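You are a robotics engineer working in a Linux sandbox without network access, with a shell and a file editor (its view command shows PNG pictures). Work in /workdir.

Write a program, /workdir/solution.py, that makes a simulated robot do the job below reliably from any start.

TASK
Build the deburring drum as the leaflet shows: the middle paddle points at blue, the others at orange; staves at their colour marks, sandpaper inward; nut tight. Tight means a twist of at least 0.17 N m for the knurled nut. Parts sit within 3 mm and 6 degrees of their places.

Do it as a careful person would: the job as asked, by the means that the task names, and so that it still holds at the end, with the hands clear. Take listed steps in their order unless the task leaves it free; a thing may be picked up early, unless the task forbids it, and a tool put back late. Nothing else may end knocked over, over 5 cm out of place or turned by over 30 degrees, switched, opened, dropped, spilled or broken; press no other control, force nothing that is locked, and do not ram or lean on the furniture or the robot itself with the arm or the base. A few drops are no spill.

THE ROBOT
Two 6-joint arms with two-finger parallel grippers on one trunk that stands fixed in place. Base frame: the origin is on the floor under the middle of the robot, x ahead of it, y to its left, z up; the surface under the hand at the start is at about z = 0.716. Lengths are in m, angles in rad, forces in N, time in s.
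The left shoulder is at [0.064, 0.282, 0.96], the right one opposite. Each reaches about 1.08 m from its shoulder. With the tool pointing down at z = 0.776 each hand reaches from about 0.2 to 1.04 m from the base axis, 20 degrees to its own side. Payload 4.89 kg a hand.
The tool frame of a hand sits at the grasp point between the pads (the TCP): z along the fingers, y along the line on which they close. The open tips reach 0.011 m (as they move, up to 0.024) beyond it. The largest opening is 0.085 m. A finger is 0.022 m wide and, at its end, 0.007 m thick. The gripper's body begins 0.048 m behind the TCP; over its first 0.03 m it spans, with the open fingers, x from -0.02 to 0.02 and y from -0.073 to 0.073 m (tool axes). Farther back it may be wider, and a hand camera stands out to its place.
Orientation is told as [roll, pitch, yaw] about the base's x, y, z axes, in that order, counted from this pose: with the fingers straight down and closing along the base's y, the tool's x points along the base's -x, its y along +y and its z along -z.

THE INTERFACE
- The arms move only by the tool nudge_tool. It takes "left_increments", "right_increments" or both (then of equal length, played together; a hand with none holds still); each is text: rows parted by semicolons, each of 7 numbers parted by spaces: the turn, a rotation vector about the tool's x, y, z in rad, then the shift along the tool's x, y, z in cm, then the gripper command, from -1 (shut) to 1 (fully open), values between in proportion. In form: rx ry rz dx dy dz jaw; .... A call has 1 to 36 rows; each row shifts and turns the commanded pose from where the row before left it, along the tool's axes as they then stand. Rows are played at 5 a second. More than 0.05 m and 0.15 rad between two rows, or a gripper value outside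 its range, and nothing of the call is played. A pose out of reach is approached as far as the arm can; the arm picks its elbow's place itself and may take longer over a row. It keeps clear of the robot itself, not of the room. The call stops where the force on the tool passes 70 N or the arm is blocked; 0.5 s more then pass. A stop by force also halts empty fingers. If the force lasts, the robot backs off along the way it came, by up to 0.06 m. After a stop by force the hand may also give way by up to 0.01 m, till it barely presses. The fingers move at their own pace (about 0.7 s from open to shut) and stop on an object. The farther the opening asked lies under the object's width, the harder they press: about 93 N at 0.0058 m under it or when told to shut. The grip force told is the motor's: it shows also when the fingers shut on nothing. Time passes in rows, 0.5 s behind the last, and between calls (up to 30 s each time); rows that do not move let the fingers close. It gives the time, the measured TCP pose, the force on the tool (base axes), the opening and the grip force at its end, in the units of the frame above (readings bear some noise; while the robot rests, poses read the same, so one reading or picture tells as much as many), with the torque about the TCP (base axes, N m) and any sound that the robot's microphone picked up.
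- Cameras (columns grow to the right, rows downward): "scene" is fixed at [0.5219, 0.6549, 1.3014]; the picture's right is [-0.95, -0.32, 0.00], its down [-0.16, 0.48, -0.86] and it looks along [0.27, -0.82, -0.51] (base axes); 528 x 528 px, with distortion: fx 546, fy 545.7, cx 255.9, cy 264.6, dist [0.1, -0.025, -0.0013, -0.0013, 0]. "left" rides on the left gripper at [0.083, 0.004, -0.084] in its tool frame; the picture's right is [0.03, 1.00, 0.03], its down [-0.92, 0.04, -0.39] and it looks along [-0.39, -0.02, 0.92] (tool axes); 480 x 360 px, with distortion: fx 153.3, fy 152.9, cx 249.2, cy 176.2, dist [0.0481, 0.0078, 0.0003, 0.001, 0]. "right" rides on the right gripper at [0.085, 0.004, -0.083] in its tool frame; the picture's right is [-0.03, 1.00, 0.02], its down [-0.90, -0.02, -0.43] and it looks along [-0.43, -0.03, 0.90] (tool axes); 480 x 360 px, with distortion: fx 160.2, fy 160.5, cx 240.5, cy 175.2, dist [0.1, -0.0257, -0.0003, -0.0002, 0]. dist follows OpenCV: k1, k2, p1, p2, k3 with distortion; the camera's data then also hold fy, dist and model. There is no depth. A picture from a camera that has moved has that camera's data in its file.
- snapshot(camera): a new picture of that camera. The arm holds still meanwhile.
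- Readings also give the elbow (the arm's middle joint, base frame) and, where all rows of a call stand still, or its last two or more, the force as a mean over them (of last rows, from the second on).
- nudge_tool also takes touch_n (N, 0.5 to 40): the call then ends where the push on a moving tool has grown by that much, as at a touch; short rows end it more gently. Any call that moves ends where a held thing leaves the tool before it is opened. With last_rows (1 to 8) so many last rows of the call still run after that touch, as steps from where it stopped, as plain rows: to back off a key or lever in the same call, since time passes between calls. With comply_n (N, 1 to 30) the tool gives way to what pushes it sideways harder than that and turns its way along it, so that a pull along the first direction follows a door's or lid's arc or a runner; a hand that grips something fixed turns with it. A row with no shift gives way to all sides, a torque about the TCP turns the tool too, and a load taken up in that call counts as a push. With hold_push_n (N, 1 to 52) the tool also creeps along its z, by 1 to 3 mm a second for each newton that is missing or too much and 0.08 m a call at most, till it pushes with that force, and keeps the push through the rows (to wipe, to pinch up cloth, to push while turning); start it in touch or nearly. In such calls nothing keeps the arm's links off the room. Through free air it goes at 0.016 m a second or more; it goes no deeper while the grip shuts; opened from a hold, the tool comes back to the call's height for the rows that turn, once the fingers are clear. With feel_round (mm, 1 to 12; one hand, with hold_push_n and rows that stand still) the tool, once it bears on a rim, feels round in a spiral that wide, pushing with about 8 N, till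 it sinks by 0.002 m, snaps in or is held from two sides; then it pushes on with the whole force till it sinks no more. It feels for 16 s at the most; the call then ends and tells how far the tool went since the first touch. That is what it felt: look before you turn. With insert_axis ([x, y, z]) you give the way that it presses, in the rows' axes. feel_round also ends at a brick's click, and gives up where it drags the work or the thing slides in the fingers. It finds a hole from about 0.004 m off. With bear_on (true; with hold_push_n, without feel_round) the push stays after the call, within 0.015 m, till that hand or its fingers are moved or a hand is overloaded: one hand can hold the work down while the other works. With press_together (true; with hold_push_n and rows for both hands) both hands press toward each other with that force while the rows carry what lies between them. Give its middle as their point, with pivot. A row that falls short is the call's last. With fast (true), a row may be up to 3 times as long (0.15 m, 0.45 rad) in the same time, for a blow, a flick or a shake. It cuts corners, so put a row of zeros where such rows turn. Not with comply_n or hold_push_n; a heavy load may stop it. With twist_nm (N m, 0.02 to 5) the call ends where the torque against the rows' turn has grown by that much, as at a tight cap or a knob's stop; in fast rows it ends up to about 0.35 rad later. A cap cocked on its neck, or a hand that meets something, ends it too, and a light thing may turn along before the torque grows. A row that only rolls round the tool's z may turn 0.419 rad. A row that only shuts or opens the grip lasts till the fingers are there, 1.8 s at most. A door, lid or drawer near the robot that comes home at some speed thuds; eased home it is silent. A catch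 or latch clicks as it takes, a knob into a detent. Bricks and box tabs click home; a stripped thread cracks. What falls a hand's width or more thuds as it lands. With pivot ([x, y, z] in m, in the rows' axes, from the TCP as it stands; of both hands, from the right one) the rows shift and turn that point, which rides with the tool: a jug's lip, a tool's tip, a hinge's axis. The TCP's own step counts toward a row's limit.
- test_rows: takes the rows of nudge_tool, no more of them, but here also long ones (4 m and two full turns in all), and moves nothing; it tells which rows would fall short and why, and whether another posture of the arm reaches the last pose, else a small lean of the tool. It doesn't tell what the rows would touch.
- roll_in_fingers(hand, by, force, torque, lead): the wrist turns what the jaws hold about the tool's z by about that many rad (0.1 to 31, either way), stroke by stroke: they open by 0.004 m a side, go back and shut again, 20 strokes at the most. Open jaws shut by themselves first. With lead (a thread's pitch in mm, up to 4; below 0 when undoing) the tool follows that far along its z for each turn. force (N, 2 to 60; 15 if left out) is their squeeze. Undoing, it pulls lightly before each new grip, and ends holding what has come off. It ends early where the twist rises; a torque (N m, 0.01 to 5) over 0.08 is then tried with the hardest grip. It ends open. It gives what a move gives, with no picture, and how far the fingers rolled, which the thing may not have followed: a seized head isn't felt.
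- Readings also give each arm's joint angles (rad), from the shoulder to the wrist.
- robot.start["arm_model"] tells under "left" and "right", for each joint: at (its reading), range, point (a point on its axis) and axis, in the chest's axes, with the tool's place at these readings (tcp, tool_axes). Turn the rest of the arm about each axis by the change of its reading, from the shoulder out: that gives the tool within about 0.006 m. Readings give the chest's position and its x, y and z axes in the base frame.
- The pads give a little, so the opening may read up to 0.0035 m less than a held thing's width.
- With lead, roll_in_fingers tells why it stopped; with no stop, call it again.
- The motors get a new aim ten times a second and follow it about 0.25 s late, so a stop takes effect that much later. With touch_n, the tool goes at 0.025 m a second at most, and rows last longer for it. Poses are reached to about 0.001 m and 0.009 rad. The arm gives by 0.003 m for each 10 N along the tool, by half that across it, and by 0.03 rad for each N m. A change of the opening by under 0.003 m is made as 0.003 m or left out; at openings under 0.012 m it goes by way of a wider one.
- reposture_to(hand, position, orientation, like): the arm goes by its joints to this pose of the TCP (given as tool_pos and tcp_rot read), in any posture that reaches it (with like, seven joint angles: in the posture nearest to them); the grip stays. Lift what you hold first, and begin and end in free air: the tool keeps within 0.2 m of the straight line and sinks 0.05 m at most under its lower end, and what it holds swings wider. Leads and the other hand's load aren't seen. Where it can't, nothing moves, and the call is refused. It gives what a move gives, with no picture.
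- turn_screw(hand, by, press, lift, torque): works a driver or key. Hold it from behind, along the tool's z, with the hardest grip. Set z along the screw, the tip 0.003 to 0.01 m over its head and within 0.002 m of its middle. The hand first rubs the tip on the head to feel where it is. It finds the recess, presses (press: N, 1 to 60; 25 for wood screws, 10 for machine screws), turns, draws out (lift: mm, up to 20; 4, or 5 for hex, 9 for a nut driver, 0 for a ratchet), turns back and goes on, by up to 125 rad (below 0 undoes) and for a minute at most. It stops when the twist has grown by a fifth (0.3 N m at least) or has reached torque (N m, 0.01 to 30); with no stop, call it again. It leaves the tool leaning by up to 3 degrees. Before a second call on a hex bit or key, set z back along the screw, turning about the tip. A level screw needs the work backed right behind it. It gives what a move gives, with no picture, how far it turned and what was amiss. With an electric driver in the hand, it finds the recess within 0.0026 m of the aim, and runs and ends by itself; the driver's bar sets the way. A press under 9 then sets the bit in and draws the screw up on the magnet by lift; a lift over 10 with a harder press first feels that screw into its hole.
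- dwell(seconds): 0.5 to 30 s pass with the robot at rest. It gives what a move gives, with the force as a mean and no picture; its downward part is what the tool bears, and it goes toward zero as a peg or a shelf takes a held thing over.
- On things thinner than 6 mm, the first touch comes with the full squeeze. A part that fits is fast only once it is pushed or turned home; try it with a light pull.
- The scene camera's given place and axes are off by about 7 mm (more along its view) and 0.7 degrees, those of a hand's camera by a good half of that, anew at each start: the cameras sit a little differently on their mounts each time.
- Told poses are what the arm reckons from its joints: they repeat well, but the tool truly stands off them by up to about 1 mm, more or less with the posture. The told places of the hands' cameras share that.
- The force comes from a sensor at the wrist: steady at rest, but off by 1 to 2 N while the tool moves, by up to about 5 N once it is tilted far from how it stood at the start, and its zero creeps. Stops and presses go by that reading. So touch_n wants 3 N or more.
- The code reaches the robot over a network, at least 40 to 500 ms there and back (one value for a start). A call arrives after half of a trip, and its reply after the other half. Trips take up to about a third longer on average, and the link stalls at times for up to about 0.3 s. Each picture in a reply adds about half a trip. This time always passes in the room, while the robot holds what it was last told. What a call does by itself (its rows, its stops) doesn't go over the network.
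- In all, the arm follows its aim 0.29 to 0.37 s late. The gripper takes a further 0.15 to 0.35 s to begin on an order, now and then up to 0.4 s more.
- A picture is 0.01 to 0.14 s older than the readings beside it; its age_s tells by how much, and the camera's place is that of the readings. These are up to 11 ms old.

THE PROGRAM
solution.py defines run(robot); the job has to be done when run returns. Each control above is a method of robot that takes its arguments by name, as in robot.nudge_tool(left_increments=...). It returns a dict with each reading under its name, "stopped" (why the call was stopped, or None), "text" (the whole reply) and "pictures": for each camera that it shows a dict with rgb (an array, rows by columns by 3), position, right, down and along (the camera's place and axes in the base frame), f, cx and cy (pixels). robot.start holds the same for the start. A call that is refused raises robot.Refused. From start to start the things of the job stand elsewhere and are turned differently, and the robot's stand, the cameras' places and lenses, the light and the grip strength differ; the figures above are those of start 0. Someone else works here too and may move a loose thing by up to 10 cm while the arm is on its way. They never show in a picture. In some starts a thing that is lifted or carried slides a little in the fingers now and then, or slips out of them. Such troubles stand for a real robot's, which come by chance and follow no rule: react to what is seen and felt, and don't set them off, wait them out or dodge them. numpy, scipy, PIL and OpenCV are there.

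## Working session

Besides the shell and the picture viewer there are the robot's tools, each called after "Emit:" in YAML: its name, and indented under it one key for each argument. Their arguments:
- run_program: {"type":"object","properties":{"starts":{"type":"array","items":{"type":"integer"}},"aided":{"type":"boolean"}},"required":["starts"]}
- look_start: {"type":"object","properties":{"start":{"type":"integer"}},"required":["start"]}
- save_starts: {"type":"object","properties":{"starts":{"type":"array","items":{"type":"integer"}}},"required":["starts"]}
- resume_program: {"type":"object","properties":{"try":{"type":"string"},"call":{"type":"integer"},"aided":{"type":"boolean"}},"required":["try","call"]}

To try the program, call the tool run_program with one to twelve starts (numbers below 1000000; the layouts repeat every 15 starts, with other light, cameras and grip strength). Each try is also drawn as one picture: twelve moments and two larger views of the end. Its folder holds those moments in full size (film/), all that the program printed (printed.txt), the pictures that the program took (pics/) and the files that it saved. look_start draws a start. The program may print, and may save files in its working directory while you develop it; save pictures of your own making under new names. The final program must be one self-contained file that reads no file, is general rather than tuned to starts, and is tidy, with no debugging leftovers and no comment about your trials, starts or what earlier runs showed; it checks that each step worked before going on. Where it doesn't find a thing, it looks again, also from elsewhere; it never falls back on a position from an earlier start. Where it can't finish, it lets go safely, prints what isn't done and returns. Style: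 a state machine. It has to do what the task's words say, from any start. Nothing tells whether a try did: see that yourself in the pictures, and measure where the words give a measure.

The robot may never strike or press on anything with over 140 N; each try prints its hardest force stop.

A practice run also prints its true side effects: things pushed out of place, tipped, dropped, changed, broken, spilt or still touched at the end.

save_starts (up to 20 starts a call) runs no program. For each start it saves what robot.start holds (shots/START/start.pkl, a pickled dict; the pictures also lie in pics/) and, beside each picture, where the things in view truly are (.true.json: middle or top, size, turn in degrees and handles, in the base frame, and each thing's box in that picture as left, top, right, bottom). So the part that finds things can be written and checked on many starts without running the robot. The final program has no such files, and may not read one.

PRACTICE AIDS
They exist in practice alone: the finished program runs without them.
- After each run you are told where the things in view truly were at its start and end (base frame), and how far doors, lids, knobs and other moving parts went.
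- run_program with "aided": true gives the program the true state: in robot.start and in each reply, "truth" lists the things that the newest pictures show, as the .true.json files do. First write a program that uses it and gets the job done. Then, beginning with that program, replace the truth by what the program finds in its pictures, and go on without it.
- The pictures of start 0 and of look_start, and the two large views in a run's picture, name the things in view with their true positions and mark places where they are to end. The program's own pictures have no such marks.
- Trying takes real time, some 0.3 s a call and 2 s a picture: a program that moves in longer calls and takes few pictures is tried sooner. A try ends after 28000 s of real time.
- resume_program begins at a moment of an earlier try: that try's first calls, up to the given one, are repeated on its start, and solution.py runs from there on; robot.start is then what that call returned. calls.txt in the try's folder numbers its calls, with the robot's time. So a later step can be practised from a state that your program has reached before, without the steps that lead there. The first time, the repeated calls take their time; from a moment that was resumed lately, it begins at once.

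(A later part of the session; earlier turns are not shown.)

View /tmp/m.png

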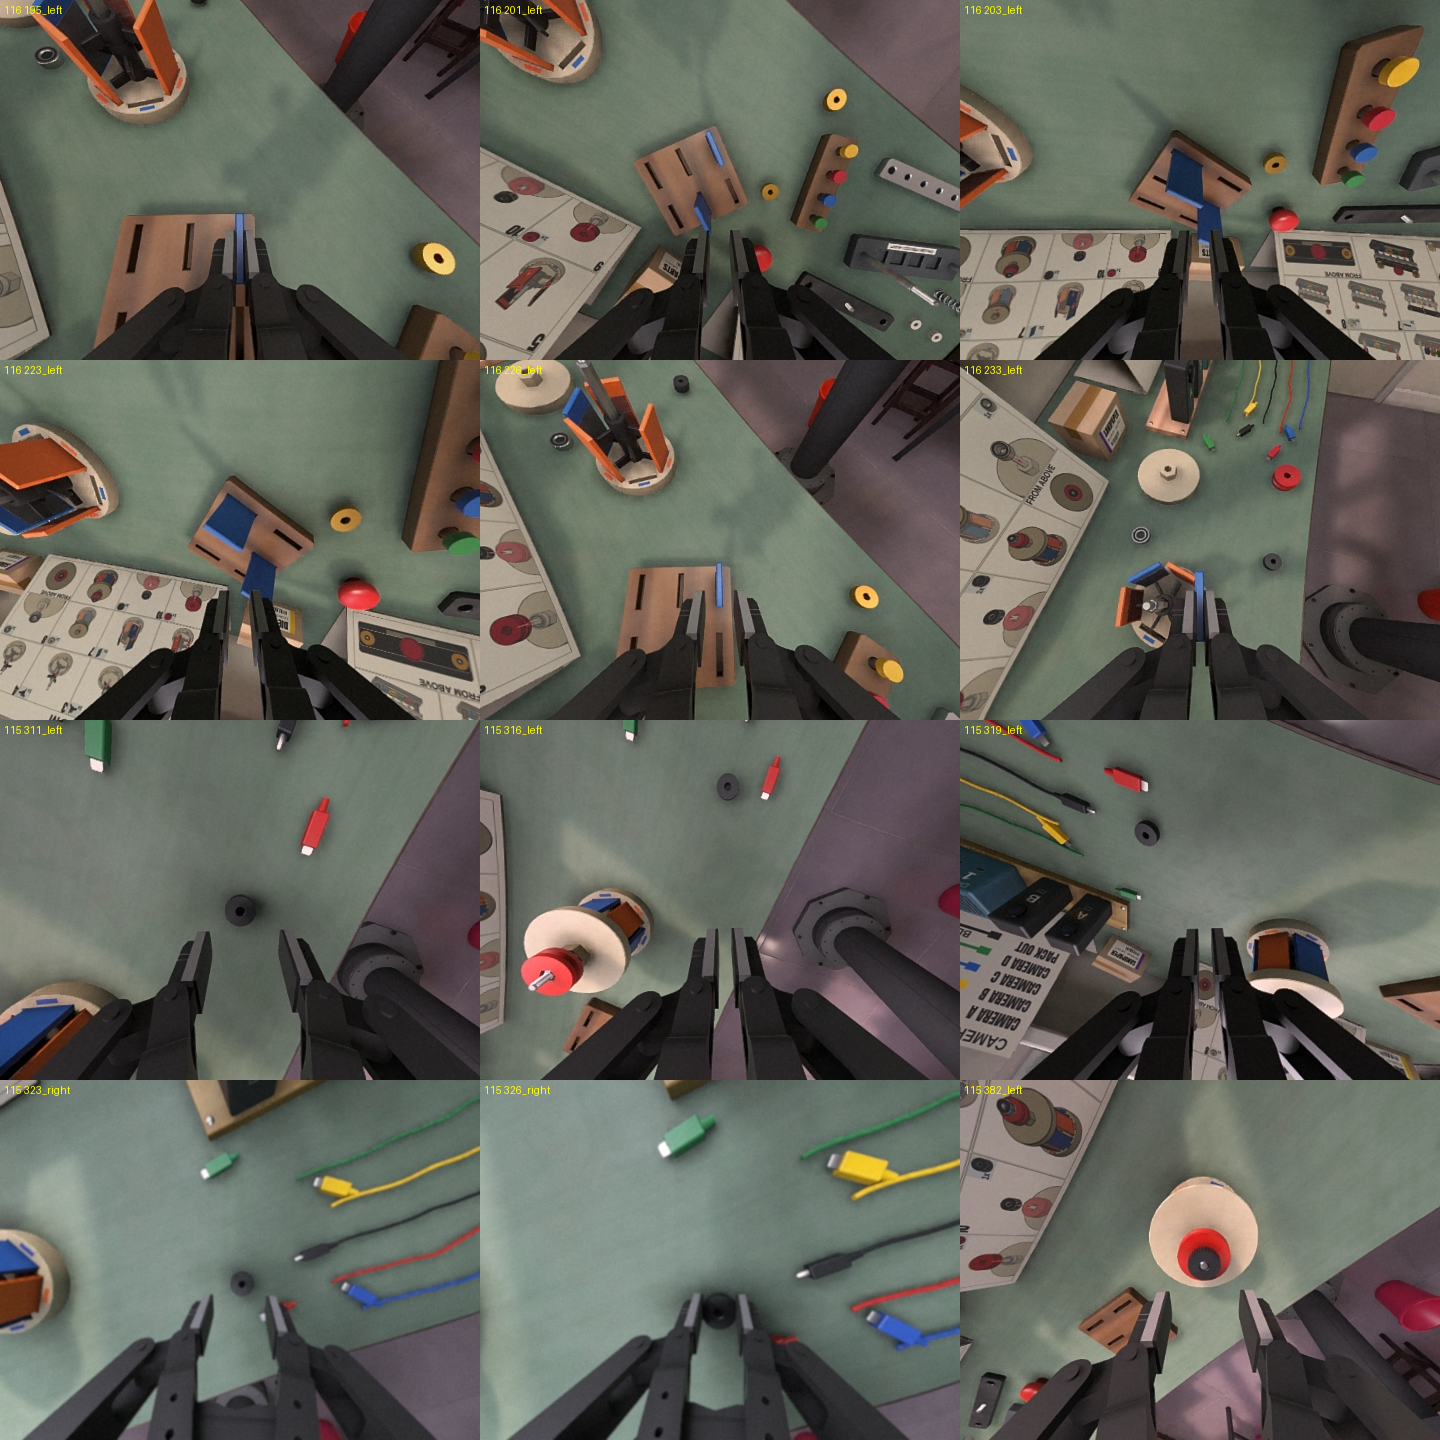

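Emit:
run_program:
  starts: [120,121,122,123,124,125,126,127,128,129,130,131]

```text
start 120: the program did not end by itself; ended at 171 s after 51 calls; force stops 0; side effects: drum paddle is still touched; picture: runs/038_start120/film.png
truly, at the start (base frame, m): drum base middle [0.857, -0.079, 0.789], turned -67.0 degrees; sanding stave middle [0.796, 0.114, 0.763], turned -83.0 degrees; sanding stave middle [0.788, 0.185, 0.763], turned -83.0 degrees; sanding stave middle [0.894, 0.125, 0.763], turned -83.0 degrees; sanding stave middle [0.845, 0.12, 0.763], turned 97.0 degrees; sanding stave middle [0.885, 0.197, 0.763], turned 97.0 degrees; sanding stave middle [0.837, 0.191, 0.763], turned -83.0 degrees; drum paddle middle [0.731, 0.106, 0.726], turned -160.0 degrees; drum paddle middle [0.729, 0.003, 0.726], turned 158.0 degrees; drum paddle middle [0.724, -0.16, 0.726], turned -103.0 degrees; drum end disc middle [0.896, -0.268, 0.73], turned 112.0 degrees; ball bearing middle [0.936, 0.05, 0.721], turned 128.0 degrees; drive pulley middle [0.963, -0.146, 0.724], turned -172.0 degrees; knurled nut middle [0.684, -0.285, 0.724], turned -174.0 degrees; thumb nut middle [0.678, 0.293, 0.724], turned -145.0 degrees; press punch middle [0.646, 0.421, 0.741], turned -102.0 degrees
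truly, at the end (base frame, m): drum base middle [0.857, -0.079, 0.789], turned -67.0 degrees; sanding stave middle [0.796, 0.114, 0.763], turned -83.0 degrees; sanding stave middle [0.788, 0.185, 0.763], turned -83.0 degrees; sanding stave middle [0.894, 0.125, 0.763], turned -83.0 degrees; sanding stave middle [0.845, 0.12, 0.763], turned 97.0 degrees; sanding stave middle [0.885, 0.197, 0.763], turned 97.0 degrees; sanding stave middle [0.837, 0.191, 0.763], turned -83.0 degrees; drum paddle middle [0.731, 0.106, 0.726], turned -160.0 degrees; drum paddle middle [0.729, 0.003, 0.726], turned 158.0 degrees; drum paddle middle [0.724, -0.159, 0.756], turned -103.0 degrees; drum end disc middle [0.896, -0.268, 0.73], turned 112.0 degrees; ball bearing middle [0.936, 0.05, 0.721], turned 128.0 degrees; drive pulley middle [0.963, -0.146, 0.724], turned -172.0 degrees; knurled nut middle [0.684, -0.285, 0.724], turned -174.0 degrees; red plug middle [0.696, -0.39, 0.721], turned 22.0 degrees; yellow plug middle [0.764, -0.403, 0.721], turned 12.0 degrees

start 121: the program ran to its end; ended at 899 s after 313 calls; force stops 0; side effects: none; picture: runs/038_start121/film.png
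truly, at the start (base frame, m): drum base middle [0.871, -0.034, 0.791], turned -125.0 degrees; sanding stave middle [0.843, 0.194, 0.764], turned 113.0 degrees; sanding stave middle [0.937, 0.234, 0.764], turned 113.0 degrees; sanding stave middle [0.919, 0.145, 0.764], turned -67.0 degrees; sanding stave middle [0.89, 0.214, 0.764], turned -67.0 degrees; sanding stave middle [0.872, 0.125, 0.764], turned 113.0 degrees; sanding stave middle [0.966, 0.165, 0.764], turned 113.0 degrees; drum paddle middle [0.755, 0.208, 0.726], turned -178.0 degrees; drum paddle middle [0.702, -0.001, 0.726], turned -74.0 degrees; drum paddle middle [0.694, -0.13, 0.726], turned -83.0 degrees; drum end disc middle [0.851, -0.31, 0.729], turned -120.0 degrees; ball bearing middle [0.719, 0.135, 0.72], turned 53.0 degrees; drive pulley middle [0.671, -0.239, 0.723], turned 72.0 degrees; knurled nut middle [0.661, -0.319, 0.723], turned -87.0 degrees; blue plug middle [0.607, -0.416, 0.72], turned -7.0 degrees; red plug middle [0.659, -0.384, 0.72], turned 51.0 degrees
truly, at the end (base frame, m): drum base middle [0.788, -0.007, 0.791], turned -126.0 degrees; sanding stave middle [0.747, -0.026, 0.764], turned 114.0 degrees; sanding stave middle [0.792, 0.038, 0.764], turned -6.0 degrees; sanding stave middle [0.829, 0.012, 0.764], turned -66.0 degrees; sanding stave middle [0.751, 0.02, 0.764], turned 54.0 degrees; drum end disc middle [0.788, -0.007, 0.813], turned -6.0 degrees; ball bearing middle [0.788, -0.006, 0.831], turned -28.0 degrees; drive pulley middle [0.788, -0.007, 0.843], turned 177.0 degrees; knurled nut middle [0.788, -0.007, 0.859], turned 24.0 degrees; blue plug middle [0.607, -0.416, 0.72], turned -7.0 degrees; black plug middle [0.657, -0.454, 0.721], turned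 -7.0 degrees; yellow plug middle [0.691, -0.487, 0.72], turned -40.0 degrees; red plug middle [0.659, -0.384, 0.72], turned 51.0 degrees
The drum is built and its nut is tight.

start 122: the program ran to its end; ended at 934 s after 308 calls; force stops 0; side effects: none; picture: runs/038_start122/film.png
truly, at the start (base frame, m): drum base middle [0.781, -0.075, 0.802], turned -97.0 degrees; sanding stave middle [0.783, 0.155, 0.772], turned 106.0 degrees; sanding stave middle [0.888, 0.184, 0.772], turned 106.0 degrees; sanding stave middle [0.857, 0.093, 0.772], turned -74.0 degrees; sanding stave middle [0.836, 0.17, 0.772], turned -74.0 degrees; sanding stave middle [0.805, 0.078, 0.772], turned -76.0 degrees; sanding stave middle [0.91, 0.107, 0.772], turned 106.0 degrees; drum paddle middle [0.677, 0.123, 0.732], turned -100.0 degrees; drum paddle middle [0.636, -0.006, 0.732], turned -143.0 degrees; drum paddle middle [0.677, -0.214, 0.732], turned -18.0 degrees; drum end disc middle [0.692, -0.344, 0.736], turned -80.0 degrees; ball bearing middle [0.629, -0.098, 0.726], turned -114.0 degrees; drive pulley middle [0.552, -0.29, 0.729], turned -62.0 degrees; knurled nut middle [0.783, -0.221, 0.729], turned -113.0 degrees; red plug middle [0.564, -0.376, 0.725], turned -39.0 degrees; black plug middle [0.589, -0.478, 0.726], turned 7.0 degrees
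truly, at the end (base frame, m): drum base middle [0.782, -0.074, 0.802], turned -99.0 degrees; sanding stave middle [0.765, -0.029, 0.772], turned 21.0 degrees; sanding stave middle [0.799, -0.119, 0.772], turned -159.0 degrees; sanding stave middle [0.83, -0.082, 0.772], turned -99.0 degrees; sanding stave middle [0.813, -0.037, 0.772], turned -39.0 degrees; sanding stave middle [0.751, -0.111, 0.772], turned 141.0 degrees; sanding stave middle [0.734, -0.066, 0.772], turned 81.0 degrees; drum paddle middle [0.779, -0.066, 0.797], turned 21.0 degrees; drum paddle middle [0.777, -0.08, 0.753], turned 140.0 degrees; drum paddle middle [0.785, -0.081, 0.775], turned -159.0 degrees; drum end disc middle [0.782, -0.074, 0.825], turned -39.0 degrees; ball bearing middle [0.782, -0.074, 0.844], turned -79.0 degrees; drive pulley middle [0.782, -0.074, 0.857], turned -38.0 degrees; knurled nut middle [0.782, -0.074, 0.874], turned 134.0 degrees; blue plug middle [0.518, -0.475, 0.725], turned -39.0 degrees; black plug middle [0.589, -0.478, 0.726], turned 7.0 degrees
GRASP: the fingers did not close on the pulley
The drum is built and its nut is tight.

start 123: the program ran to its end; ended at 868 s after 306 calls; force stops 0; side effects: none; picture: runs/038_start123/film.png
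truly, at the start (base frame, m): drum base middle [0.729, -0.215, 0.798], turned -49.0 degrees; sanding stave middle [0.753, -0.035, 0.77], turned 90.0 degrees; sanding stave middle [0.754, 0.042, 0.77], turned -90.0 degrees; sanding stave middle [0.807, 0.042, 0.77], turned -89.0 degrees; sanding stave middle [0.806, -0.036, 0.77], turned -90.0 degrees; sanding stave middle [0.7, -0.035, 0.77], turned -90.0 degrees; sanding stave middle [0.7, 0.043, 0.77], turned -90.0 degrees; drum paddle middle [0.561, -0.498, 0.73], turned 30.0 degrees; drum paddle middle [0.541, -0.098, 0.73], turned 161.0 degrees; drum paddle middle [0.537, -0.236, 0.73], turned -16.0 degrees; drum end disc middle [0.726, -0.424, 0.734], turned -109.0 degrees; ball bearing middle [0.481, -0.367, 0.724], turned 145.0 degrees; drive pulley middle [0.592, 0.057, 0.728], turned -101.0 degrees; knurled nut middle [0.518, -0.297, 0.727], turned -52.0 degrees; thumb nut middle [0.623, 0.164, 0.727], turned -125.0 degrees; press punch middle [0.677, 0.252, 0.746], turned -106.0 degrees
truly, at the end (base frame, m): drum base middle [0.732, -0.217, 0.798], turned -53.0 degrees; sanding stave middle [0.738, -0.263, 0.77], turned -173.0 degrees; sanding stave middle [0.695, -0.245, 0.77], turned 127.0 degrees; sanding stave middle [0.689, -0.198, 0.77], turned 67.0 degrees; sanding stave middle [0.726, -0.17, 0.77], turned 7.0 degrees; sanding stave middle [0.77, -0.189, 0.77], turned -53.0 degrees; sanding stave middle [0.775, -0.235, 0.77], turned -113.0 degrees; drum paddle middle [0.733, -0.225, 0.794], turned -173.0 degrees; drum paddle middle [0.738, -0.212, 0.751], turned -53.0 degrees; drum paddle middle [0.726, -0.222, 0.772], turned 127.0 degrees; drum end disc middle [0.732, -0.217, 0.821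], turned -174.0 degrees; drive pulley middle [0.732, -0.216, 0.852], turned 67.0 degrees; knurled nut middle [0.732, -0.217, 0.869], turned -176.0 degrees; black plug middle [0.499, -0.61, 0.725], turned -48.0 degrees; red plug middle [0.474, -0.564, 0.724], turned -14.0 degrees; yellow plug middle [0.541, -0.644, 0.724], turned 13.0 degrees
APPROACH: the paddle is not where it was
The drum is built and its nut is tight.

start 124: the program ran to its end; ended at 962 s after 321 calls; force stops 0; side effects: none; picture: runs/038_start124/film.png
truly, at the start (base frame, m): drum base middle [0.892, 0.243, 0.793], turned 120.0 degrees; sanding stave middle [0.698, 0.498, 0.765], turned 81.0 degrees; sanding stave middle [0.75, 0.489, 0.765], turned 81.0 degrees; sanding stave middle [0.789, 0.405, 0.765], turned -99.0 degrees; sanding stave middle [0.738, 0.414, 0.765], turned 82.0 degrees; sanding stave middle [0.686, 0.422, 0.765], turned -99.0 degrees; sanding stave middle [0.802, 0.481, 0.765], turned 81.0 degrees; drum paddle middle [0.761, 0.285, 0.726], turned -174.0 degrees; drum paddle middle [0.71, 0.14, 0.726], turned -138.0 degrees; drum paddle middle [0.704, 0.049, 0.726], turned 144.0 degrees; drum end disc middle [0.902, 0.051, 0.73], turned -103.0 degrees; ball bearing middle [0.79, 0.172, 0.72], turned -99.0 degrees; drive pulley middle [0.88, -0.07, 0.724], turned 41.0 degrees; knurled nut middle [0.755, -0.109, 0.723], turned -87.0 degrees; red plug middle [0.796, -0.197, 0.72], turned 12.0 degrees; blue plug middle [0.773, -0.268, 0.72], turned -9.0 degrees
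truly, at the end (base frame, m): drum base middle [0.892, 0.242, 0.793], turned 122.0 degrees; sanding stave middle [0.933, 0.221, 0.765], turned -118.0 degrees; sanding stave middle [0.894, 0.196, 0.765], turned -178.0 degrees; sanding stave middle [0.853, 0.218, 0.765], turned 122.0 degrees; sanding stave middle [0.851, 0.264, 0.765], turned 62.0 degrees; drum end disc middle [0.892, 0.242, 0.816], turned -118.0 degrees; drive pulley middle [0.892, 0.242, 0.847], turned 62.0 degrees; knurled nut middle [0.892, 0.242, 0.863], turned 27.0 degrees; press punch middle [0.622, 0.627, 0.74], turned -77.0 degrees; press punch middle [0.655, 0.635, 0.74], turned -77.0 degrees; thumb nut middle [0.62, 0.521, 0.723], turned -135.0 degrees; press punch middle [0.689, 0.643, 0.74], turned -77.0 degrees; punch rack middle [0.672, 0.639, 0.727], turned -77.0 degrees; press punch middle [0.722, 0.651, 0.74], turned -77.0 degrees; punch holder middle [0.587, 0.84, 0.722], turned -53.0 degrees; thumb nut middle [0.754, 0.583, 0.723], turned -74.0 degrees
The drum is built and its nut is tight.

start 125: the program ran to its end; ended at 954 s after 337 calls; force stops 0; side effects: none; picture: runs/038_start125/film.png
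truly, at the start (base frame, m): drum base middle [0.932, 0.105, 0.788], turned 81.0 degrees; sanding stave middle [0.914, 0.273, 0.76], turned 113.0 degrees; sanding stave middle [0.867, 0.253, 0.76], turned 113.0 degrees; sanding stave middle [0.933, 0.363, 0.76], turned -67.0 degrees; sanding stave middle [0.885, 0.342, 0.76], turned -67.0 degrees; sanding stave middle [0.962, 0.293, 0.76], turned -67.0 degrees; sanding stave middle [0.837, 0.322, 0.76], turned -67.0 degrees; drum paddle middle [0.785, 0.149, 0.722], turned 41.0 degrees; drum paddle middle [0.735, 0.068, 0.722], turned -123.0 degrees; drum paddle middle [0.745, -0.024, 0.722], turned -167.0 degrees; drum end disc middle [0.951, -0.089, 0.725], turned -170.0 degrees; ball bearing middle [0.808, -0.169, 0.716], turned 161.0 degrees; drive pulley middle [0.76, -0.209, 0.719], turned -168.0 degrees; knurled nut middle [0.917, -0.261, 0.719], turned -179.0 degrees; red plug middle [0.777, -0.333, 0.716], turned -22.0 degrees; thumb nut middle [0.721, 0.375, 0.719], turned -125.0 degrees
truly, at the end (base frame, m): drum base middle [0.865, 0.131, 0.788], turned 82.0 degrees; sanding stave middle [0.882, 0.088, 0.76], turned -158.0 degrees; sanding stave middle [0.837, 0.095, 0.76], turned 142.0 degrees; sanding stave middle [0.819, 0.137, 0.76], turned 82.0 degrees; sanding stave middle [0.91, 0.124, 0.76], turned -98.0 degrees; drum end disc middle [0.865, 0.13, 0.809], turned 142.0 degrees; drive pulley middle [0.865, 0.131, 0.84], turned -98.0 degrees; knurled nut middle [0.865, 0.131, 0.856], turned 114.0 degrees; press punch middle [0.722, 0.543, 0.738], turned -112.0 degrees; press punch middle [0.756, 0.528, 0.738], turned -112.0 degrees; punch holder middle [0.735, 0.69, 0.717], turned -72.0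 degrees; press punch middle [0.79, 0.514, 0.738], turned -112.0 degrees; punch rack middle [0.773, 0.521, 0.724], turned -112.0 degrees
APPROACH: the end disc is not where it was
The drum is built and its nut is tight.

start 126: the program ran to its end; ended at 916 s after 318 calls; force stops 0; side effects: none; picture: runs/038_start126/film.png
truly, at the start (base frame, m): drum base middle [0.744, -0.11, 0.801], turned 22.0 degrees; sanding stave middle [0.764, 0.09, 0.771], turned -80.0 degrees; sanding stave middle [0.71, 0.08, 0.771], turned 99.0 degrees; sanding stave middle [0.819, 0.1, 0.771], turned -80.0 degrees; sanding stave middle [0.695, 0.16, 0.771], turned -80.0 degrees; sanding stave middle [0.804, 0.18, 0.771], turned -81.0 degrees; sanding stave middle [0.75, 0.17, 0.771], turned -80.0 degrees; drum paddle middle [0.599, 0.132, 0.73], turned 98.0 degrees; drum paddle middle [0.596, -0.25, 0.73], turned -88.0 degrees; drum paddle middle [0.586, -0.134, 0.73], turned -56.0 degrees; drum end disc middle [0.767, -0.306, 0.733], turned -157.0 degrees; ball bearing middle [0.569, -0.352, 0.723], turned 76.0 degrees; drive pulley middle [0.597, -0.033, 0.727], turned 119.0 degrees; knurled nut middle [0.625, -0.298, 0.726], turned -63.0 degrees; black plug middle [0.661, -0.408, 0.724], turned -35.0 degrees; press punch middle [0.539, 0.351, 0.745], turned -82.0 degrees
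truly, at the end (base frame, m): drum base middle [0.749, -0.105, 0.801], turned 22.0 degrees; sanding stave middle [0.719, -0.143, 0.771], turned 142.0 degrees; sanding stave middle [0.78, -0.066, 0.771], turned -38.0 degrees; sanding stave middle [0.731, -0.059, 0.771], turned 22.0 degrees; sanding stave middle [0.701, -0.098, 0.771], turned 82.0 degrees; sanding stave middle [0.798, -0.112, 0.771], turned -98.0 degrees; sanding stave middle [0.768, -0.15, 0.771], turned -158.0 degrees; drum paddle middle [0.746, -0.097, 0.796], turned 22.0 degrees; drum paddle middle [0.741, -0.103, 0.773], turned 82.0 degrees; drum paddle middle [0.744, -0.111, 0.751], turned 142.0 degrees; drum end disc middle [0.75, -0.105, 0.824], turned -98.0 degrees; drive pulley middle [0.75, -0.105, 0.857], turned -39.0 degrees; knurled nut middle [0.749, -0.105, 0.874], turned -42.0 degrees; blue plug middle [0.569, -0.498, 0.723], turned -11.0 degrees; red plug middle [0.609, -0.459, 0.723], turned 1.0 degrees; press punch middle [0.539, 0.351, 0.745], turned -82.0 degrees
The drum is built and its nut is tight.

start 127: the program ran to its end; ended at 880 s after 294 calls; force stops 0; side effects: none; picture: runs/038_start127/film.png
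truly, at the start (base frame, m): drum base middle [0.788, -0.113, 0.794], turned 113.0 degrees; sanding stave middle [0.749, 0.127, 0.765], turned -105.0 degrees; sanding stave middle [0.768, 0.205, 0.765], turned -104.0 degrees; sanding stave middle [0.695, 0.14, 0.765], turned -104.0 degrees; sanding stave middle [0.715, 0.219, 0.765], turned 76.0 degrees; sanding stave middle [0.822, 0.192, 0.765], turned 76.0 degrees; sanding stave middle [0.802, 0.113, 0.765], turned 76.0 degrees; drum paddle middle [0.59, -0.315, 0.724], turned 113.0 degrees; drum paddle middle [0.641, -0.031, 0.724], turned -49.0 degrees; drum paddle middle [0.608, -0.194, 0.724], turned 54.0 degrees; drum end disc middle [0.788, -0.296, 0.727], turned -7.0 degrees; ball bearing middle [0.595, -0.135, 0.717], turned 106.0 degrees; drive pulley middle [0.619, 0.152, 0.721], turned -90.0 degrees; knurled nut middle [0.673, -0.15, 0.721], turned -12.0 degrees; thumb nut middle [0.666, 0.275, 0.721], turned -131.0 degrees; press punch middle [0.708, 0.381, 0.739], turned -103.0 degrees
truly, at the end (base frame, m): drum base middle [0.789, -0.115, 0.794], turned 94.0 degrees; sanding stave middle [0.741, -0.119, 0.765], turned 94.0 degrees; sanding stave middle [0.838, -0.112, 0.765], turned -86.0 degrees; sanding stave middle [0.817, -0.156, 0.765], turned -146.0 degrees; sanding stave middle [0.762, -0.075, 0.765], turned 34.0 degrees; sanding stave middle [0.811, -0.071, 0.765], turned -26.0 degrees; sanding stave middle [0.768, -0.159, 0.765], turned 154.0 degrees; drum paddle middle [0.794, -0.122, 0.745], turned -146.0 degrees; drum paddle middle [0.786, -0.122, 0.767], turned 154.0 degrees; drum paddle middle [0.793, -0.108, 0.789], turned -27.0 degrees; drum end disc middle [0.79, -0.115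, 0.818], turned 94.0 degrees; ball bearing middle [0.79, -0.115, 0.837], turned 50.0 degrees; drive pulley middle [0.79, -0.115, 0.85], turned -145.0 degrees; knurled nut middle [0.789, -0.115, 0.867], turned 111.0 degrees; blue plug middle [0.536, -0.47, 0.717], turned -9.0 degrees; punch holder middle [0.678, 0.531, 0.718], turned -108.0 degrees
The drum is built and its nut is tight.

start 128: the program ran to its end; ended at 975 s after 360 calls; force stops 0; side effects: none; picture: runs/038_start128/film.png
truly, at the start (base frame, m): drum base middle [0.873, 0.065, 0.806], turned -47.0 degrees; sanding stave middle [0.914, 0.323, 0.778], turned -77.0 degrees; sanding stave middle [0.863, 0.311, 0.778], turned -77.0 degrees; sanding stave middle [0.83, 0.226, 0.778], turned -77.0 degrees; sanding stave middle [0.88, 0.237, 0.778], turned 103.0 degrees; sanding stave middle [0.931, 0.249, 0.778], turned -77.0 degrees; sanding stave middle [0.812, 0.3, 0.778], turned -77.0 degrees; drum paddle middle [0.718, 0.162, 0.74], turned -10.0 degrees; drum paddle middle [0.793, -0.087, 0.74], turned 37.0 degrees; drum paddle middle [0.761, -0.003, 0.74], turned 166.0 degrees; drum end disc middle [0.975, -0.121, 0.743], turned 177.0 degrees; ball bearing middle [1.012, 0.022, 0.734], turned 125.0 degrees; drive pulley middle [0.719, 0.07, 0.737], turned 61.0 degrees; knurled nut middle [0.792, -0.194, 0.737], turned 103.0 degrees; thumb nut middle [0.725, 0.416, 0.737], turned -103.0 degrees; press punch middle [0.73, 0.509, 0.756], turned -100.0 degrees
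truly, at the end (base frame, m): drum base middle [0.833, 0.111, 0.806], turned 68.0 degrees; sanding stave middle [0.79, 0.128, 0.778], turned 68.0 degrees; sanding stave middle [0.875, 0.093, 0.778], turned -112.0 degrees; sanding stave middle [0.839, 0.065, 0.778], turned -172.0 degrees; sanding stave middle [0.797, 0.083, 0.778], turned 128.0 degrees; drum end disc middle [0.833, 0.111, 0.828], turned -52.0 degrees; drive pulley middle [0.833, 0.111, 0.859], turned 68.0 degrees; knurled nut middle [0.833, 0.111, 0.875], turned 76.0 degrees; press punch middle [0.73, 0.509, 0.756], turned -100.0 degrees; punch holder middle [0.745, 0.651, 0.735], turned -77.0 degrees; press punch middle [0.767, 0.502, 0.756], turned -100.0 degrees; thumb nut middle [0.725, 0.416, 0.737], turned -103.0 degrees; blue plug middle [0.708, -0.38, 0.734], turned 55.0 degrees; punch rack middle [0.786, 0.499, 0.742], turned -100.0 degrees; press punch middle [0.804, 0.495, 0.756], turned -100.0 degrees
GRASP: stopped in row 8 (left hand): the held thing left the tool
The drum is built and its nut is tight.

start 129: the program ran to its end; ended at 847 s after 308 calls; force stops 0; side effects: none; picture: runs/038_start129/film.png
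truly, at the start (base frame, m): drum base middle [0.816, -0.273, 0.788], turned -33.0 degrees; sanding stave middle [0.882, 0.015, 0.762], turned 64.0 degrees; sanding stave middle [0.838, 0.036, 0.762], turned 64.0 degrees; sanding stave middle [0.806, -0.028, 0.762], turned 64.0 degrees; sanding stave middle [0.85, -0.05, 0.762], turned 64.0 degrees; sanding stave middle [0.926, -0.007, 0.762], turned 64.0 degrees; sanding stave middle [0.894, -0.071, 0.762], turned 64.0 degrees; drum paddle middle [0.766, 0.067, 0.726], turned 51.0 degrees; drum paddle middle [0.681, -0.155, 0.726], turned -31.0 degrees; drum paddle middle [0.678, -0.343, 0.726], turned -139.0 degrees; drum end disc middle [0.727, -0.478, 0.729], turned -94.0 degrees; ball bearing middle [0.571, -0.407, 0.72], turned -6.0 degrees; drive pulley middle [0.601, -0.236, 0.723], turned -37.0 degrees; knurled nut middle [0.594, -0.364, 0.723], turned -126.0 degrees; thumb nut middle [0.664, 0.184, 0.723], turned -156.0 degrees; press punch middle [0.774, 0.166, 0.744], turned -68.0 degrees
truly, at the end (base frame, m): drum base middle [0.774, -0.311, 0.788], turned -38.0 degrees; sanding stave middle [0.731, -0.306, 0.762], turned 82.0 degrees; sanding stave middle [0.758, -0.271, 0.762], turned 22.0 degrees; sanding stave middle [0.79, -0.352, 0.762], turned -158.0 degrees; sanding stave middle [0.747, -0.346, 0.762], turned 142.0 degrees; drum paddle middle [0.778, -0.306, 0.784], turned -38.0 degrees; drum paddle middle [0.777, -0.319, 0.745], turned -158.0 degrees; drum paddle middle [0.769, -0.317, 0.764], turned 142.0 degrees; drum end disc middle [0.774, -0.312, 0.809], turned -39.0 degrees; ball bearing middle [0.774, -0.312, 0.827], turned 151.0 degrees; drive pulley middle [0.774, -0.312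, 0.838], turned -38.0 degrees; knurled nut middle [0.774, -0.311, 0.853], turned -124.0 degrees; blue plug middle [0.487, -0.591, 0.72], turned -8.0 degrees; yellow plug middle [0.553, -0.608, 0.72], turned 23.0 degrees; red plug middle [0.512, -0.521, 0.72], turned -59.0 degrees; black plug middle [0.585, -0.549, 0.721], turned -11.0 degrees
The drum is built and its nut is tight.

start 130: the program ran to its end; ended at 936 s after 332 calls; force stops 0; side effects: none; picture: runs/038_start130/film.png
truly, at the start (base frame, m): drum base middle [0.905, 0.038, 0.8], turned -89.0 degrees; sanding stave middle [0.743, 0.331, 0.773], turned 87.0 degrees; sanding stave middle [0.74, 0.26, 0.773], turned 87.0 degrees; sanding stave middle [0.792, 0.329, 0.773], turned 87.0 degrees; sanding stave middle [0.838, 0.256, 0.773], turned -93.0 degrees; sanding stave middle [0.789, 0.258, 0.773], turned 89.0 degrees; sanding stave middle [0.841, 0.327, 0.773], turned 87.0 degrees; drum paddle middle [0.705, 0.013, 0.737], turned -76.0 degrees; drum paddle middle [0.812, 0.067, 0.737], turned -77.0 degrees; drum paddle middle [0.822, -0.097, 0.737], turned 135.0 degrees; drum end disc middle [0.95, -0.111, 0.74], turned -77.0 degrees; ball bearing middle [0.735, -0.122, 0.731], turned 76.0 degrees; drive pulley middle [0.802, 0.144, 0.735], turned -79.0 degrees; knurled nut middle [0.776, -0.147, 0.734], turned 130.0 degrees; press punch middle [0.628, 0.53, 0.754], turned -79.0 degrees; thumb nut middle [0.654, 0.438, 0.734], turned -124.0 degrees
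truly, at the end (base frame, m): drum base middle [0.846, 0.051, 0.8], turned -89.0 degrees; sanding stave middle [0.826, 0.013, 0.773], turned 151.0 degrees; sanding stave middle [0.869, 0.014, 0.773], turned -149.0 degrees; sanding stave middle [0.803, 0.051, 0.773], turned 91.0 degrees; drum end disc middle [0.846, 0.051, 0.82], turned -89.0 degrees; drive pulley middle [0.846, 0.051, 0.849], turned -87.0 degrees; knurled nut middle [0.846, 0.051, 0.865], turned 30.0 degrees; press punch middle [0.628, 0.53, 0.754], turned -79.0 degrees; press punch middle [0.665, 0.537, 0.754], turned -79.0 degrees; press punch middle [0.702, 0.544, 0.754], turned -79.0 degrees; punch rack middle [0.684, 0.541, 0.74], turned -79.0 degrees; punch holder middle [0.658, 0.692, 0.734], turned -73.0 degrees; thumb nut middle [0.654, 0.438, 0.734], turned -124.0 degrees; press punch middle [0.739, 0.552, 0.754], turned -79.0 degrees; thumb nut middle [0.758, 0.455, 0.734], turned -93.0 degrees; press bed middle [0.748, 0.759, 0.784], turned -70.0 degrees
APPROACH: the paddle is not where it was
The drum is built and its nut is tight.

start 131: the program ran to its end; ended at 996 s after 338 calls; force stops 0; side effects: none; picture: runs/038_start131/film.png
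truly, at the start (base frame, m): drum base middle [0.82, 0.026, 0.801], turned -77.0 degrees; sanding stave middle [0.921, 0.215, 0.773], turned -126.0 degrees; sanding stave middle [0.839, 0.275, 0.773], turned 52.0 degrees; sanding stave middle [0.882, 0.335, 0.773], turned -126.0 degrees; sanding stave middle [0.965, 0.275, 0.773], turned -126.0 degrees; sanding stave middle [0.88, 0.245, 0.773], turned -126.0 degrees; sanding stave middle [0.924, 0.305, 0.773], turned 54.0 degrees; drum paddle middle [0.759, 0.282, 0.736], turned 39.0 degrees; drum paddle middle [0.707, 0.187, 0.736], turned 7.0 degrees; drum paddle middle [0.773, -0.114, 0.736], turned -109.0 degrees; drum end disc middle [0.88, -0.212, 0.739], turned -84.0 degrees; ball bearing middle [0.9, -0.079, 0.73], turned 61.0 degrees; drive pulley middle [0.65, -0.256, 0.733], turned 99.0 degrees; knurled nut middle [0.662, -0.077, 0.733], turned 8.0 degrees; red plug middle [0.679, -0.317, 0.73], turned -30.0 degrees; blue plug middle [0.651, -0.373, 0.73], turned 26.0 degrees
truly, at the end (base frame, m): drum base middle [0.816, 0.022, 0.8], turned -75.0 degrees; sanding stave middle [0.805, -0.022, 0.773], turned 166.0 degrees; sanding stave middle [0.772, 0.01, 0.773], turned 106.0 degrees; sanding stave middle [0.784, 0.054, 0.773], turned 46.0 degrees; sanding stave middle [0.848, -0.01, 0.773], turned -134.0 degrees; sanding stave middle [0.86, 0.034, 0.773], turned -74.0 degrees; sanding stave middle [0.827, 0.066, 0.773], turned -14.0 degrees; drum paddle middle [0.81, 0.028, 0.796], turned 45.0 degrees; drum paddle middle [0.814, 0.015, 0.755], turned 165.0 degrees; drum paddle middle [0.818, 0.03, 0.776], turned -15.0 degrees; drum end disc middle [0.816, 0.022, 0.822], turned -15.0 degrees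; ball bearing middle [0.816, 0.022, 0.84], turned 45.0 degrees; drive pulley middle [0.745, -0.098, 0.733], turned 96.0 degrees; knurled nut middle [0.662, -0.077, 0.733], turned 8.0 degrees; press punch middle [0.746, 0.446, 0.752], turned -75.0 degrees; thumb nut middle [0.686, 0.4, 0.733], turned -91.0 degrees
APPROACH: the paddle is not where it was
INSERT: the end disc does not come to rest in its seat
CARRY: stopped in row 14 (right hand): the held thing left the tool
CARRY: stopped in row 13 (right hand): the held thing left the tool
CHOOSE: there is no way to put the pulley on
CHOOSE: there is no way to put the pulley on
CHOOSE: there is no way to put the pulley on
CHOOSE: there is no way to put the pulley on
CHOOSE: there is no way to put the pulley on
Not done: the pulley is not on; the nut is not on; the nut is not tight.
```

```bash
cd /workdir && cat runs/038_start120/printed.txt; tail -8 runs/038_start120/calls.txt; ls -la --time-style=full-iso runs/038_start120 | head; ls runs/038_start120/pics/*.png | xargs -n1 basename | tr '\n' ' '; echo; ls runs/038_start131/pics/*.png | xargs -n1 basename | tail -45| tr '\n' ' '; cat src/g_arm.py
```

```text
44 153.6 s nudge_tool
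45 158.6 s nudge_tool
46 160.6 s nudge_tool
47 160.9 s snapshot
48 166.2 s nudge_tool
49 168.0 s nudge_tool
50 168.3 s snapshot
51 171.2 s nudge_tool
total 1244
drwxr-xr-x   4 agent agent    4096 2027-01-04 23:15:42.067809813 +0000 .
drwxr-xr-x 132 agent agent    4096 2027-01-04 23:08:38.567791950 +0000 ..
-rw-r--r--   1 agent agent    1039 1970-01-01 00:00:00.000000000 +0000 calls.txt
drwxr-xr-x   2 agent agent    4096 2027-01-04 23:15:42.043809812 +0000 film
-rw-r--r--   1 agent agent 1145410 1970-01-01 00:00:00.000000000 +0000 film.png
drwxr-xr-x   2 agent agent    4096 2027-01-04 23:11:08.236134843 +0000 pics
-rw-r--r--   1 agent agent       0 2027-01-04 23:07:26.593323652 +0000 printed.txt
-rw-r--r--   1 agent agent  105159 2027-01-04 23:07:26.231157763 +0000 solution.py
000_left.png 000_right.png 000_scene.png 004_left.png 006_left.png 009_left.png 012_left.png 015_left.png 017_left.png 020_left.png 024_right.png 027_right.png 030_right.png 033_right.png 035_right.png 038_right.png 043_left.png 047_right.png 050_right.png 052_right.png 056_left.png 059_left.png 064_right.png 068_right.png 
233_right.png 236_right.png 240_right.png 242_right.png 264_right.png 266_right.png 268_right.png 270_right.png 287_right.png 290_right.png 293_right.png 296_right.png 304_right.png 307_right.png 310_right.png 316_right.png 318_right.png 320_right.png 323_right.png 325_right.png 327_right.png 329_right.png 331_right.png 333_right.png 335_right.png 338_right.png 342_right.png 348_right.png 350_right.png 352_right.png 354_right.png 356_right.png 358_right.png 360_right.png 363_right.png 365_right.png 367_right.png 369_right.png 371_right.png 373_right.png 375_right.png 378_right.png 380_right.png 382_right.png 384_right.png 

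# ---------------------------------------------------------------- the arms

ROWS_A_CALL = 36
TOUCH = 4.5
GIVE = MM * np.array([0.15, 0.15, 0.4])


def resample(path, shares):
    """Poses at fractional indices of a path."""
    index = np.arange(len(path))
    turns = Slerp(index, Rotation.from_matrix(path[:, :3, :3]))(shares)
    return pose(turns.as_matrix(), np.transpose([np.interp(shares, index, path[:, k, 3]) for k in range(3)]))


def paced(path, step):
    """A path cut into legs of rows; each leg starts and ends gently and fits into one call."""
    path = np.asarray(path)
    moves = inverse(path[:-1]) @ path[1:]
    cost = np.maximum(length(moves[:, :3, 3]) / step, length(rotvec(moves)) / 0.14) + 1e-9
    clock = np.r_[0, np.cumsum(cost)]
    marks = np.linspace(0, clock[-1], int(clock[-1] / (ROWS_A_CALL - 4)) + 2)
    legs = []
    for begin, end in zip(marks, marks[1:]):
        pace = np.r_[0.3, np.ones(int(end - begin) + 1), 0.3] if end - begin > 0.3 else np.ones(1)
        times = begin + (end - begin) * np.cumsum(pace) / pace.sum()
        legs.append(resample(path, np.interp(times, clock, np.arange(len(path)))))
    return legs


class Arm:
    """One arm: its readings, its commanded pose and the ways in which it moves."""

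    def __init__(self, robot, side):
        self.robot, self.side = robot, side
        self.linkage = Linkage(robot.start, side)
        self.read(robot.start)
        self.aim, self.jaws = self.tool, WIDEST
        self.camera = Camera(robot.start["pictures"][side], self.tool)
        self.load = np.zeros((0, 3))
        self.skins = {}
        self.outward = 1 if side == "left" else -1
        self.rest = self.linkage.tool(np.array([0.7 * self.outward, 0.33, 0.33, 0, 0, 0]))

    # Readings and calls

    def read(self, reply):
        angles = Rotation.from_euler("xyz", reply[self.side + "_tcp_rot"])
        self.tool = pose(angles.as_matrix(), reply[self.side + "_tool_pos"]) @ FINGERS_DOWN
        self.gap = reply[self.side + "_grip_width"]
        self.force = np.array(reply[self.side + "_force"])
        self.twist = reply[self.side + "_moment"][2]

    def look(self):
        return View(self.robot.snapshot(camera=self.side)["pictures"][self.side], self.camera, self.gap)

    def send(self, poses, **options):
        """Sends the poses as the rows of one call and returns why it was stopped, if it was."""
        steps = inverse(np.concatenate([self.aim[None], poses[:-1]])) @ poses
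        rows = np.c_[rotvec(steps), 100 * steps[:, :3, 3], np.full(len(steps), 2 * self.jaws / WIDEST - 1)]
        options[self.side + "_increments"] = "; ".join(" ".join(f"{v:.6f}" for v in row) for row in rows)
        reply = self.robot.nudge_tool(**options)
        self.read(reply)
        return reply["stopped"] or ""

    def play(self, poses, **options):
        """Moves through the poses in one call and tells whether a touch ended it."""
        stop = self.send(poses, **options)
        if "as was asked" in stop:
            line = resample(np.concatenate([self.aim[None], poses]), np.linspace(0, len(poses), 20 * len(poses)))
            self.aim = line[length(line[:, :3, 3] - self.tool[:3, 3]).argmin()]
            return True
        miss = inverse(poses[-1]) @ self.tool
        if stop or length(miss[:3, 3]) > 0.005 + length(GIVE * self.force) or length(rotvec(miss)) > 0.04:
            self.aim = self.tool
            raise Trouble(stop.split(";")[0] or f"the {self.side} arm did not get there")
        self.aim = resample(np.stack([poses[-1], self.tool]), [0.25 if len(poses) > 3 else 0])[0]
        return False

    def press(self, force, poses, **options):
        """Presses down while the hand goes through the poses, and eases off.

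        Returns why it stopped, if it did, and the twist that the hand bore at the end.
        """
        unloaded, untwisted = self.force, self.twist
        stop = self.send(poses, hold_push_n=force, **options)
        self.aim, twist = self.tool, untwisted - self.twist
        for _ in range(4):
            if not stop and (self.force - unloaded)[2] > 2:
                self.aim = shift(*GIVE * (unloaded - self.force)) @ self.tool
                self.settle(self.tool)
        return stop, twist

    def settle(self, goal):
        """Goes to a pose nearby while something may hold the hand back, and takes over where it ends up."""
        self.send(goal[None])
        moved = inverse(goal) @ self.tool
        self.aim = goal if length(moved[:3, 3]) < 0.002 and length(rotvec(moved)) < 0.015 else self.tool

    def follow(self, legs, **options):
        """Plays legs of rows, as many in a call as fit."""
        while legs:
            count = np.searchsorted(np.cumsum([len(leg) for leg in legs]), ROWS_A_CALL, "right")
            if self.play(np.concatenate(legs[:count]), **options):
                return True
            legs = legs[count:]
        return False

    def slide(self, goal, step=0.02, **options):
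        """Moves along a straight line."""
        return self.follow(paced([self.aim, goal], step), **options)

    def grip(self, gap):
        self.jaws = min(gap, WIDEST)
        self.settle(self.aim)

    def holds(self, width):
        """Shuts the fingers and tells whether they close on a thing of this width."""
        self.grip(0)
        return abs(self.gap - width) < 0.004

    # Keeping clear of things

    def skin(self, gap):
        key = round(gap / 0.002)
        if key not in self.skins:
            self.skins[key] = hand_skin(min(key * 0.002, WIDEST), self.camera.mount[:3, 3])
        return self.skins[key]

    def hull(self, tools, skin):
        """Points on the hand and under the wrist, for each tool pose."""
        underside = np.vstack([regular(0.046, 8) - 0.065 * UP, -0.075 * UP])
        wrist = self.linkage.knuckles(self.linkage.posture(tools))[:, :, None] + underside
        return np.concatenate([carry(tools, skin), wrist.reshape(len(tools), -1, 3)], 1)

    def lift_needed(self, heights, tools, skin):
        return lift_needed(heights, self.hull(tools, skin))

    def raised(self, terrain, tools, skin):
        """The tool poses, each lifted to where it is well clear of everything."""
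        return shift(z=np.maximum(self.lift_needed(terrain.roomy, tools, skin), 0)) @ tools

    def slack(self, tools):
        return self.linkage.slack(self.linkage.posture(tools))

    def within_reach(self, tools):
        """The tool poses, drawn in toward the shoulder where they are too far out."""
        posture = self.linkage.posture(tools)
        farthest = np.sqrt((self.linkage.span - 0.006) ** 2 - posture[:, 2] ** 2)
        most_roll = self.linkage.most_roll - 0.04
        posture[:, 1] = np.minimum(posture[:, 1], farthest)
        posture[:, 5] = np.clip(posture[:, 5], -most_roll, most_roll)
        return self.linkage.tool(posture)

    def direct_way(self, start, goal):
        """Poses from start to goal; a load goes straight and stays as level as the ends allow."""
        ends = self.linkage.posture(np.stack([start, goal]))
        share = np.linspace(0, 1, 70)
        if not len(self.load):
            return self.linkage.tool(np.linspace(*ends, len(share)))
        rough = (ends[1] - ends[0])[[0, 5]].sum()
        sideways = turn(z=np.pi / 2)
        spin = rough + wrap(yaw_of(goal @ sideways) - yaw_of(start @ sideways) - rough)
        path = turn(z=spin * share) @ resample(np.stack([start, turn(z=-spin) @ goal]), share)
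        path[:, :3, 3] = np.linspace(start[:3, 3], goal[:3, 3], len(share))
        return path

    def travel(self, goal, terrain, gap=None):
        """Goes straight up till the hand is clear, across over everything, and feels its way straight down.

        The fingers are set to `gap` before the way down.
        """
        skin = np.vstack([self.skin(self.gap), self.load if gap is None else self.skin(gap)])
        up, down = self.raised(terrain, np.stack([self.aim, goal]), skin)
        path = self.within_reach(self.direct_way(up, down))
        index = np.arange(len(path))
        for _ in range(8):
            lift = self.lift_needed(terrain.roomy, path, skin)
            if lift.max() < MM:
                break
            hump = (lift - 0.005 * abs(index[:, None] - index)).max(1)
            path = self.within_reach(shift(z=np.maximum(hump, 0)) @ path)
        rise, fall = (self.within_reach(resample(np.stack(ends), np.linspace(0, 1, 12)))
                      for ends in ((self.aim, up), (down, goal)))
        stages = [([self.aim, *rise, path[0]], 0.025), (path, 0.04), ([path[-1], fall[0]], 0.025)]
        self.follow([leg for poses, step in stages for leg in paced(poses, step)])
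        if gap not in (None, self.jaws):
            self.grip(gap)
        if down[2, 3] > goal[2, 3] and self.follow(paced(fall, 0.005), touch_n=TOUCH):
            raise Trouble(f"the {self.side} hand met something on its way down")

    def wound_up(self, position):
        """The pose with the fingers straight down at a position from which the hand can roll farthest clockwise."""
        tool = shift(*position) @ FINGERS_DOWN
        return tool @ turn(z=self.linkage.posture(tool)[5] - self.linkage.most_roll + 0.15)

    def viewpoint(self, terrain, target, distance, slant=(0, 0), roll=None):
        """A free pose whose camera sees the target about as asked.

        `slant` is the level part of the direction from the target to the camera.
        """
        bearing, zenith, spin, away = grid(np.arange(12) * 30 * DEG, np.array([3, 17, 31, 45]) * DEG,
                                           np.arange(12) * 30 * DEG, distance * np.array([1, 1.2, 1.5, 1.9]))
        gaze = shift(*target) @ turn(z=bearing) @ turn(y=zenith) @ turn(z=spin) @ shift(z=away)
        tools = gaze @ FINGERS_DOWN @ turn(y=10 * DEG) @ shift(*-self.camera.mount[:3, 3])
        posture = self.linkage.posture(tools)
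        roll, weight = (self.linkage.posture(self.aim)[5], 0.05) if roll is None else (roll, 0.4)
        cost = length(gaze[:, :2, 2] - slant) + 0.8 * np.log(away / distance) + weight * abs(posture[:, 5] - roll)
        order, skin = np.argsort(cost), np.vstack([self.skin(self.gap), self.load])
        order = order[self.linkage.slack(posture[order]) > 0.005]
        for batch in np.array_split(order, len(order) // 40 + 1):
            clear = batch[self.lift_needed(terrain.roomy, tools[batch], skin) < -0.01]
            if len(clear):
                return tools[clear[0]]
        raise Trouble(f"the {self.side} camera can't get a view")
```

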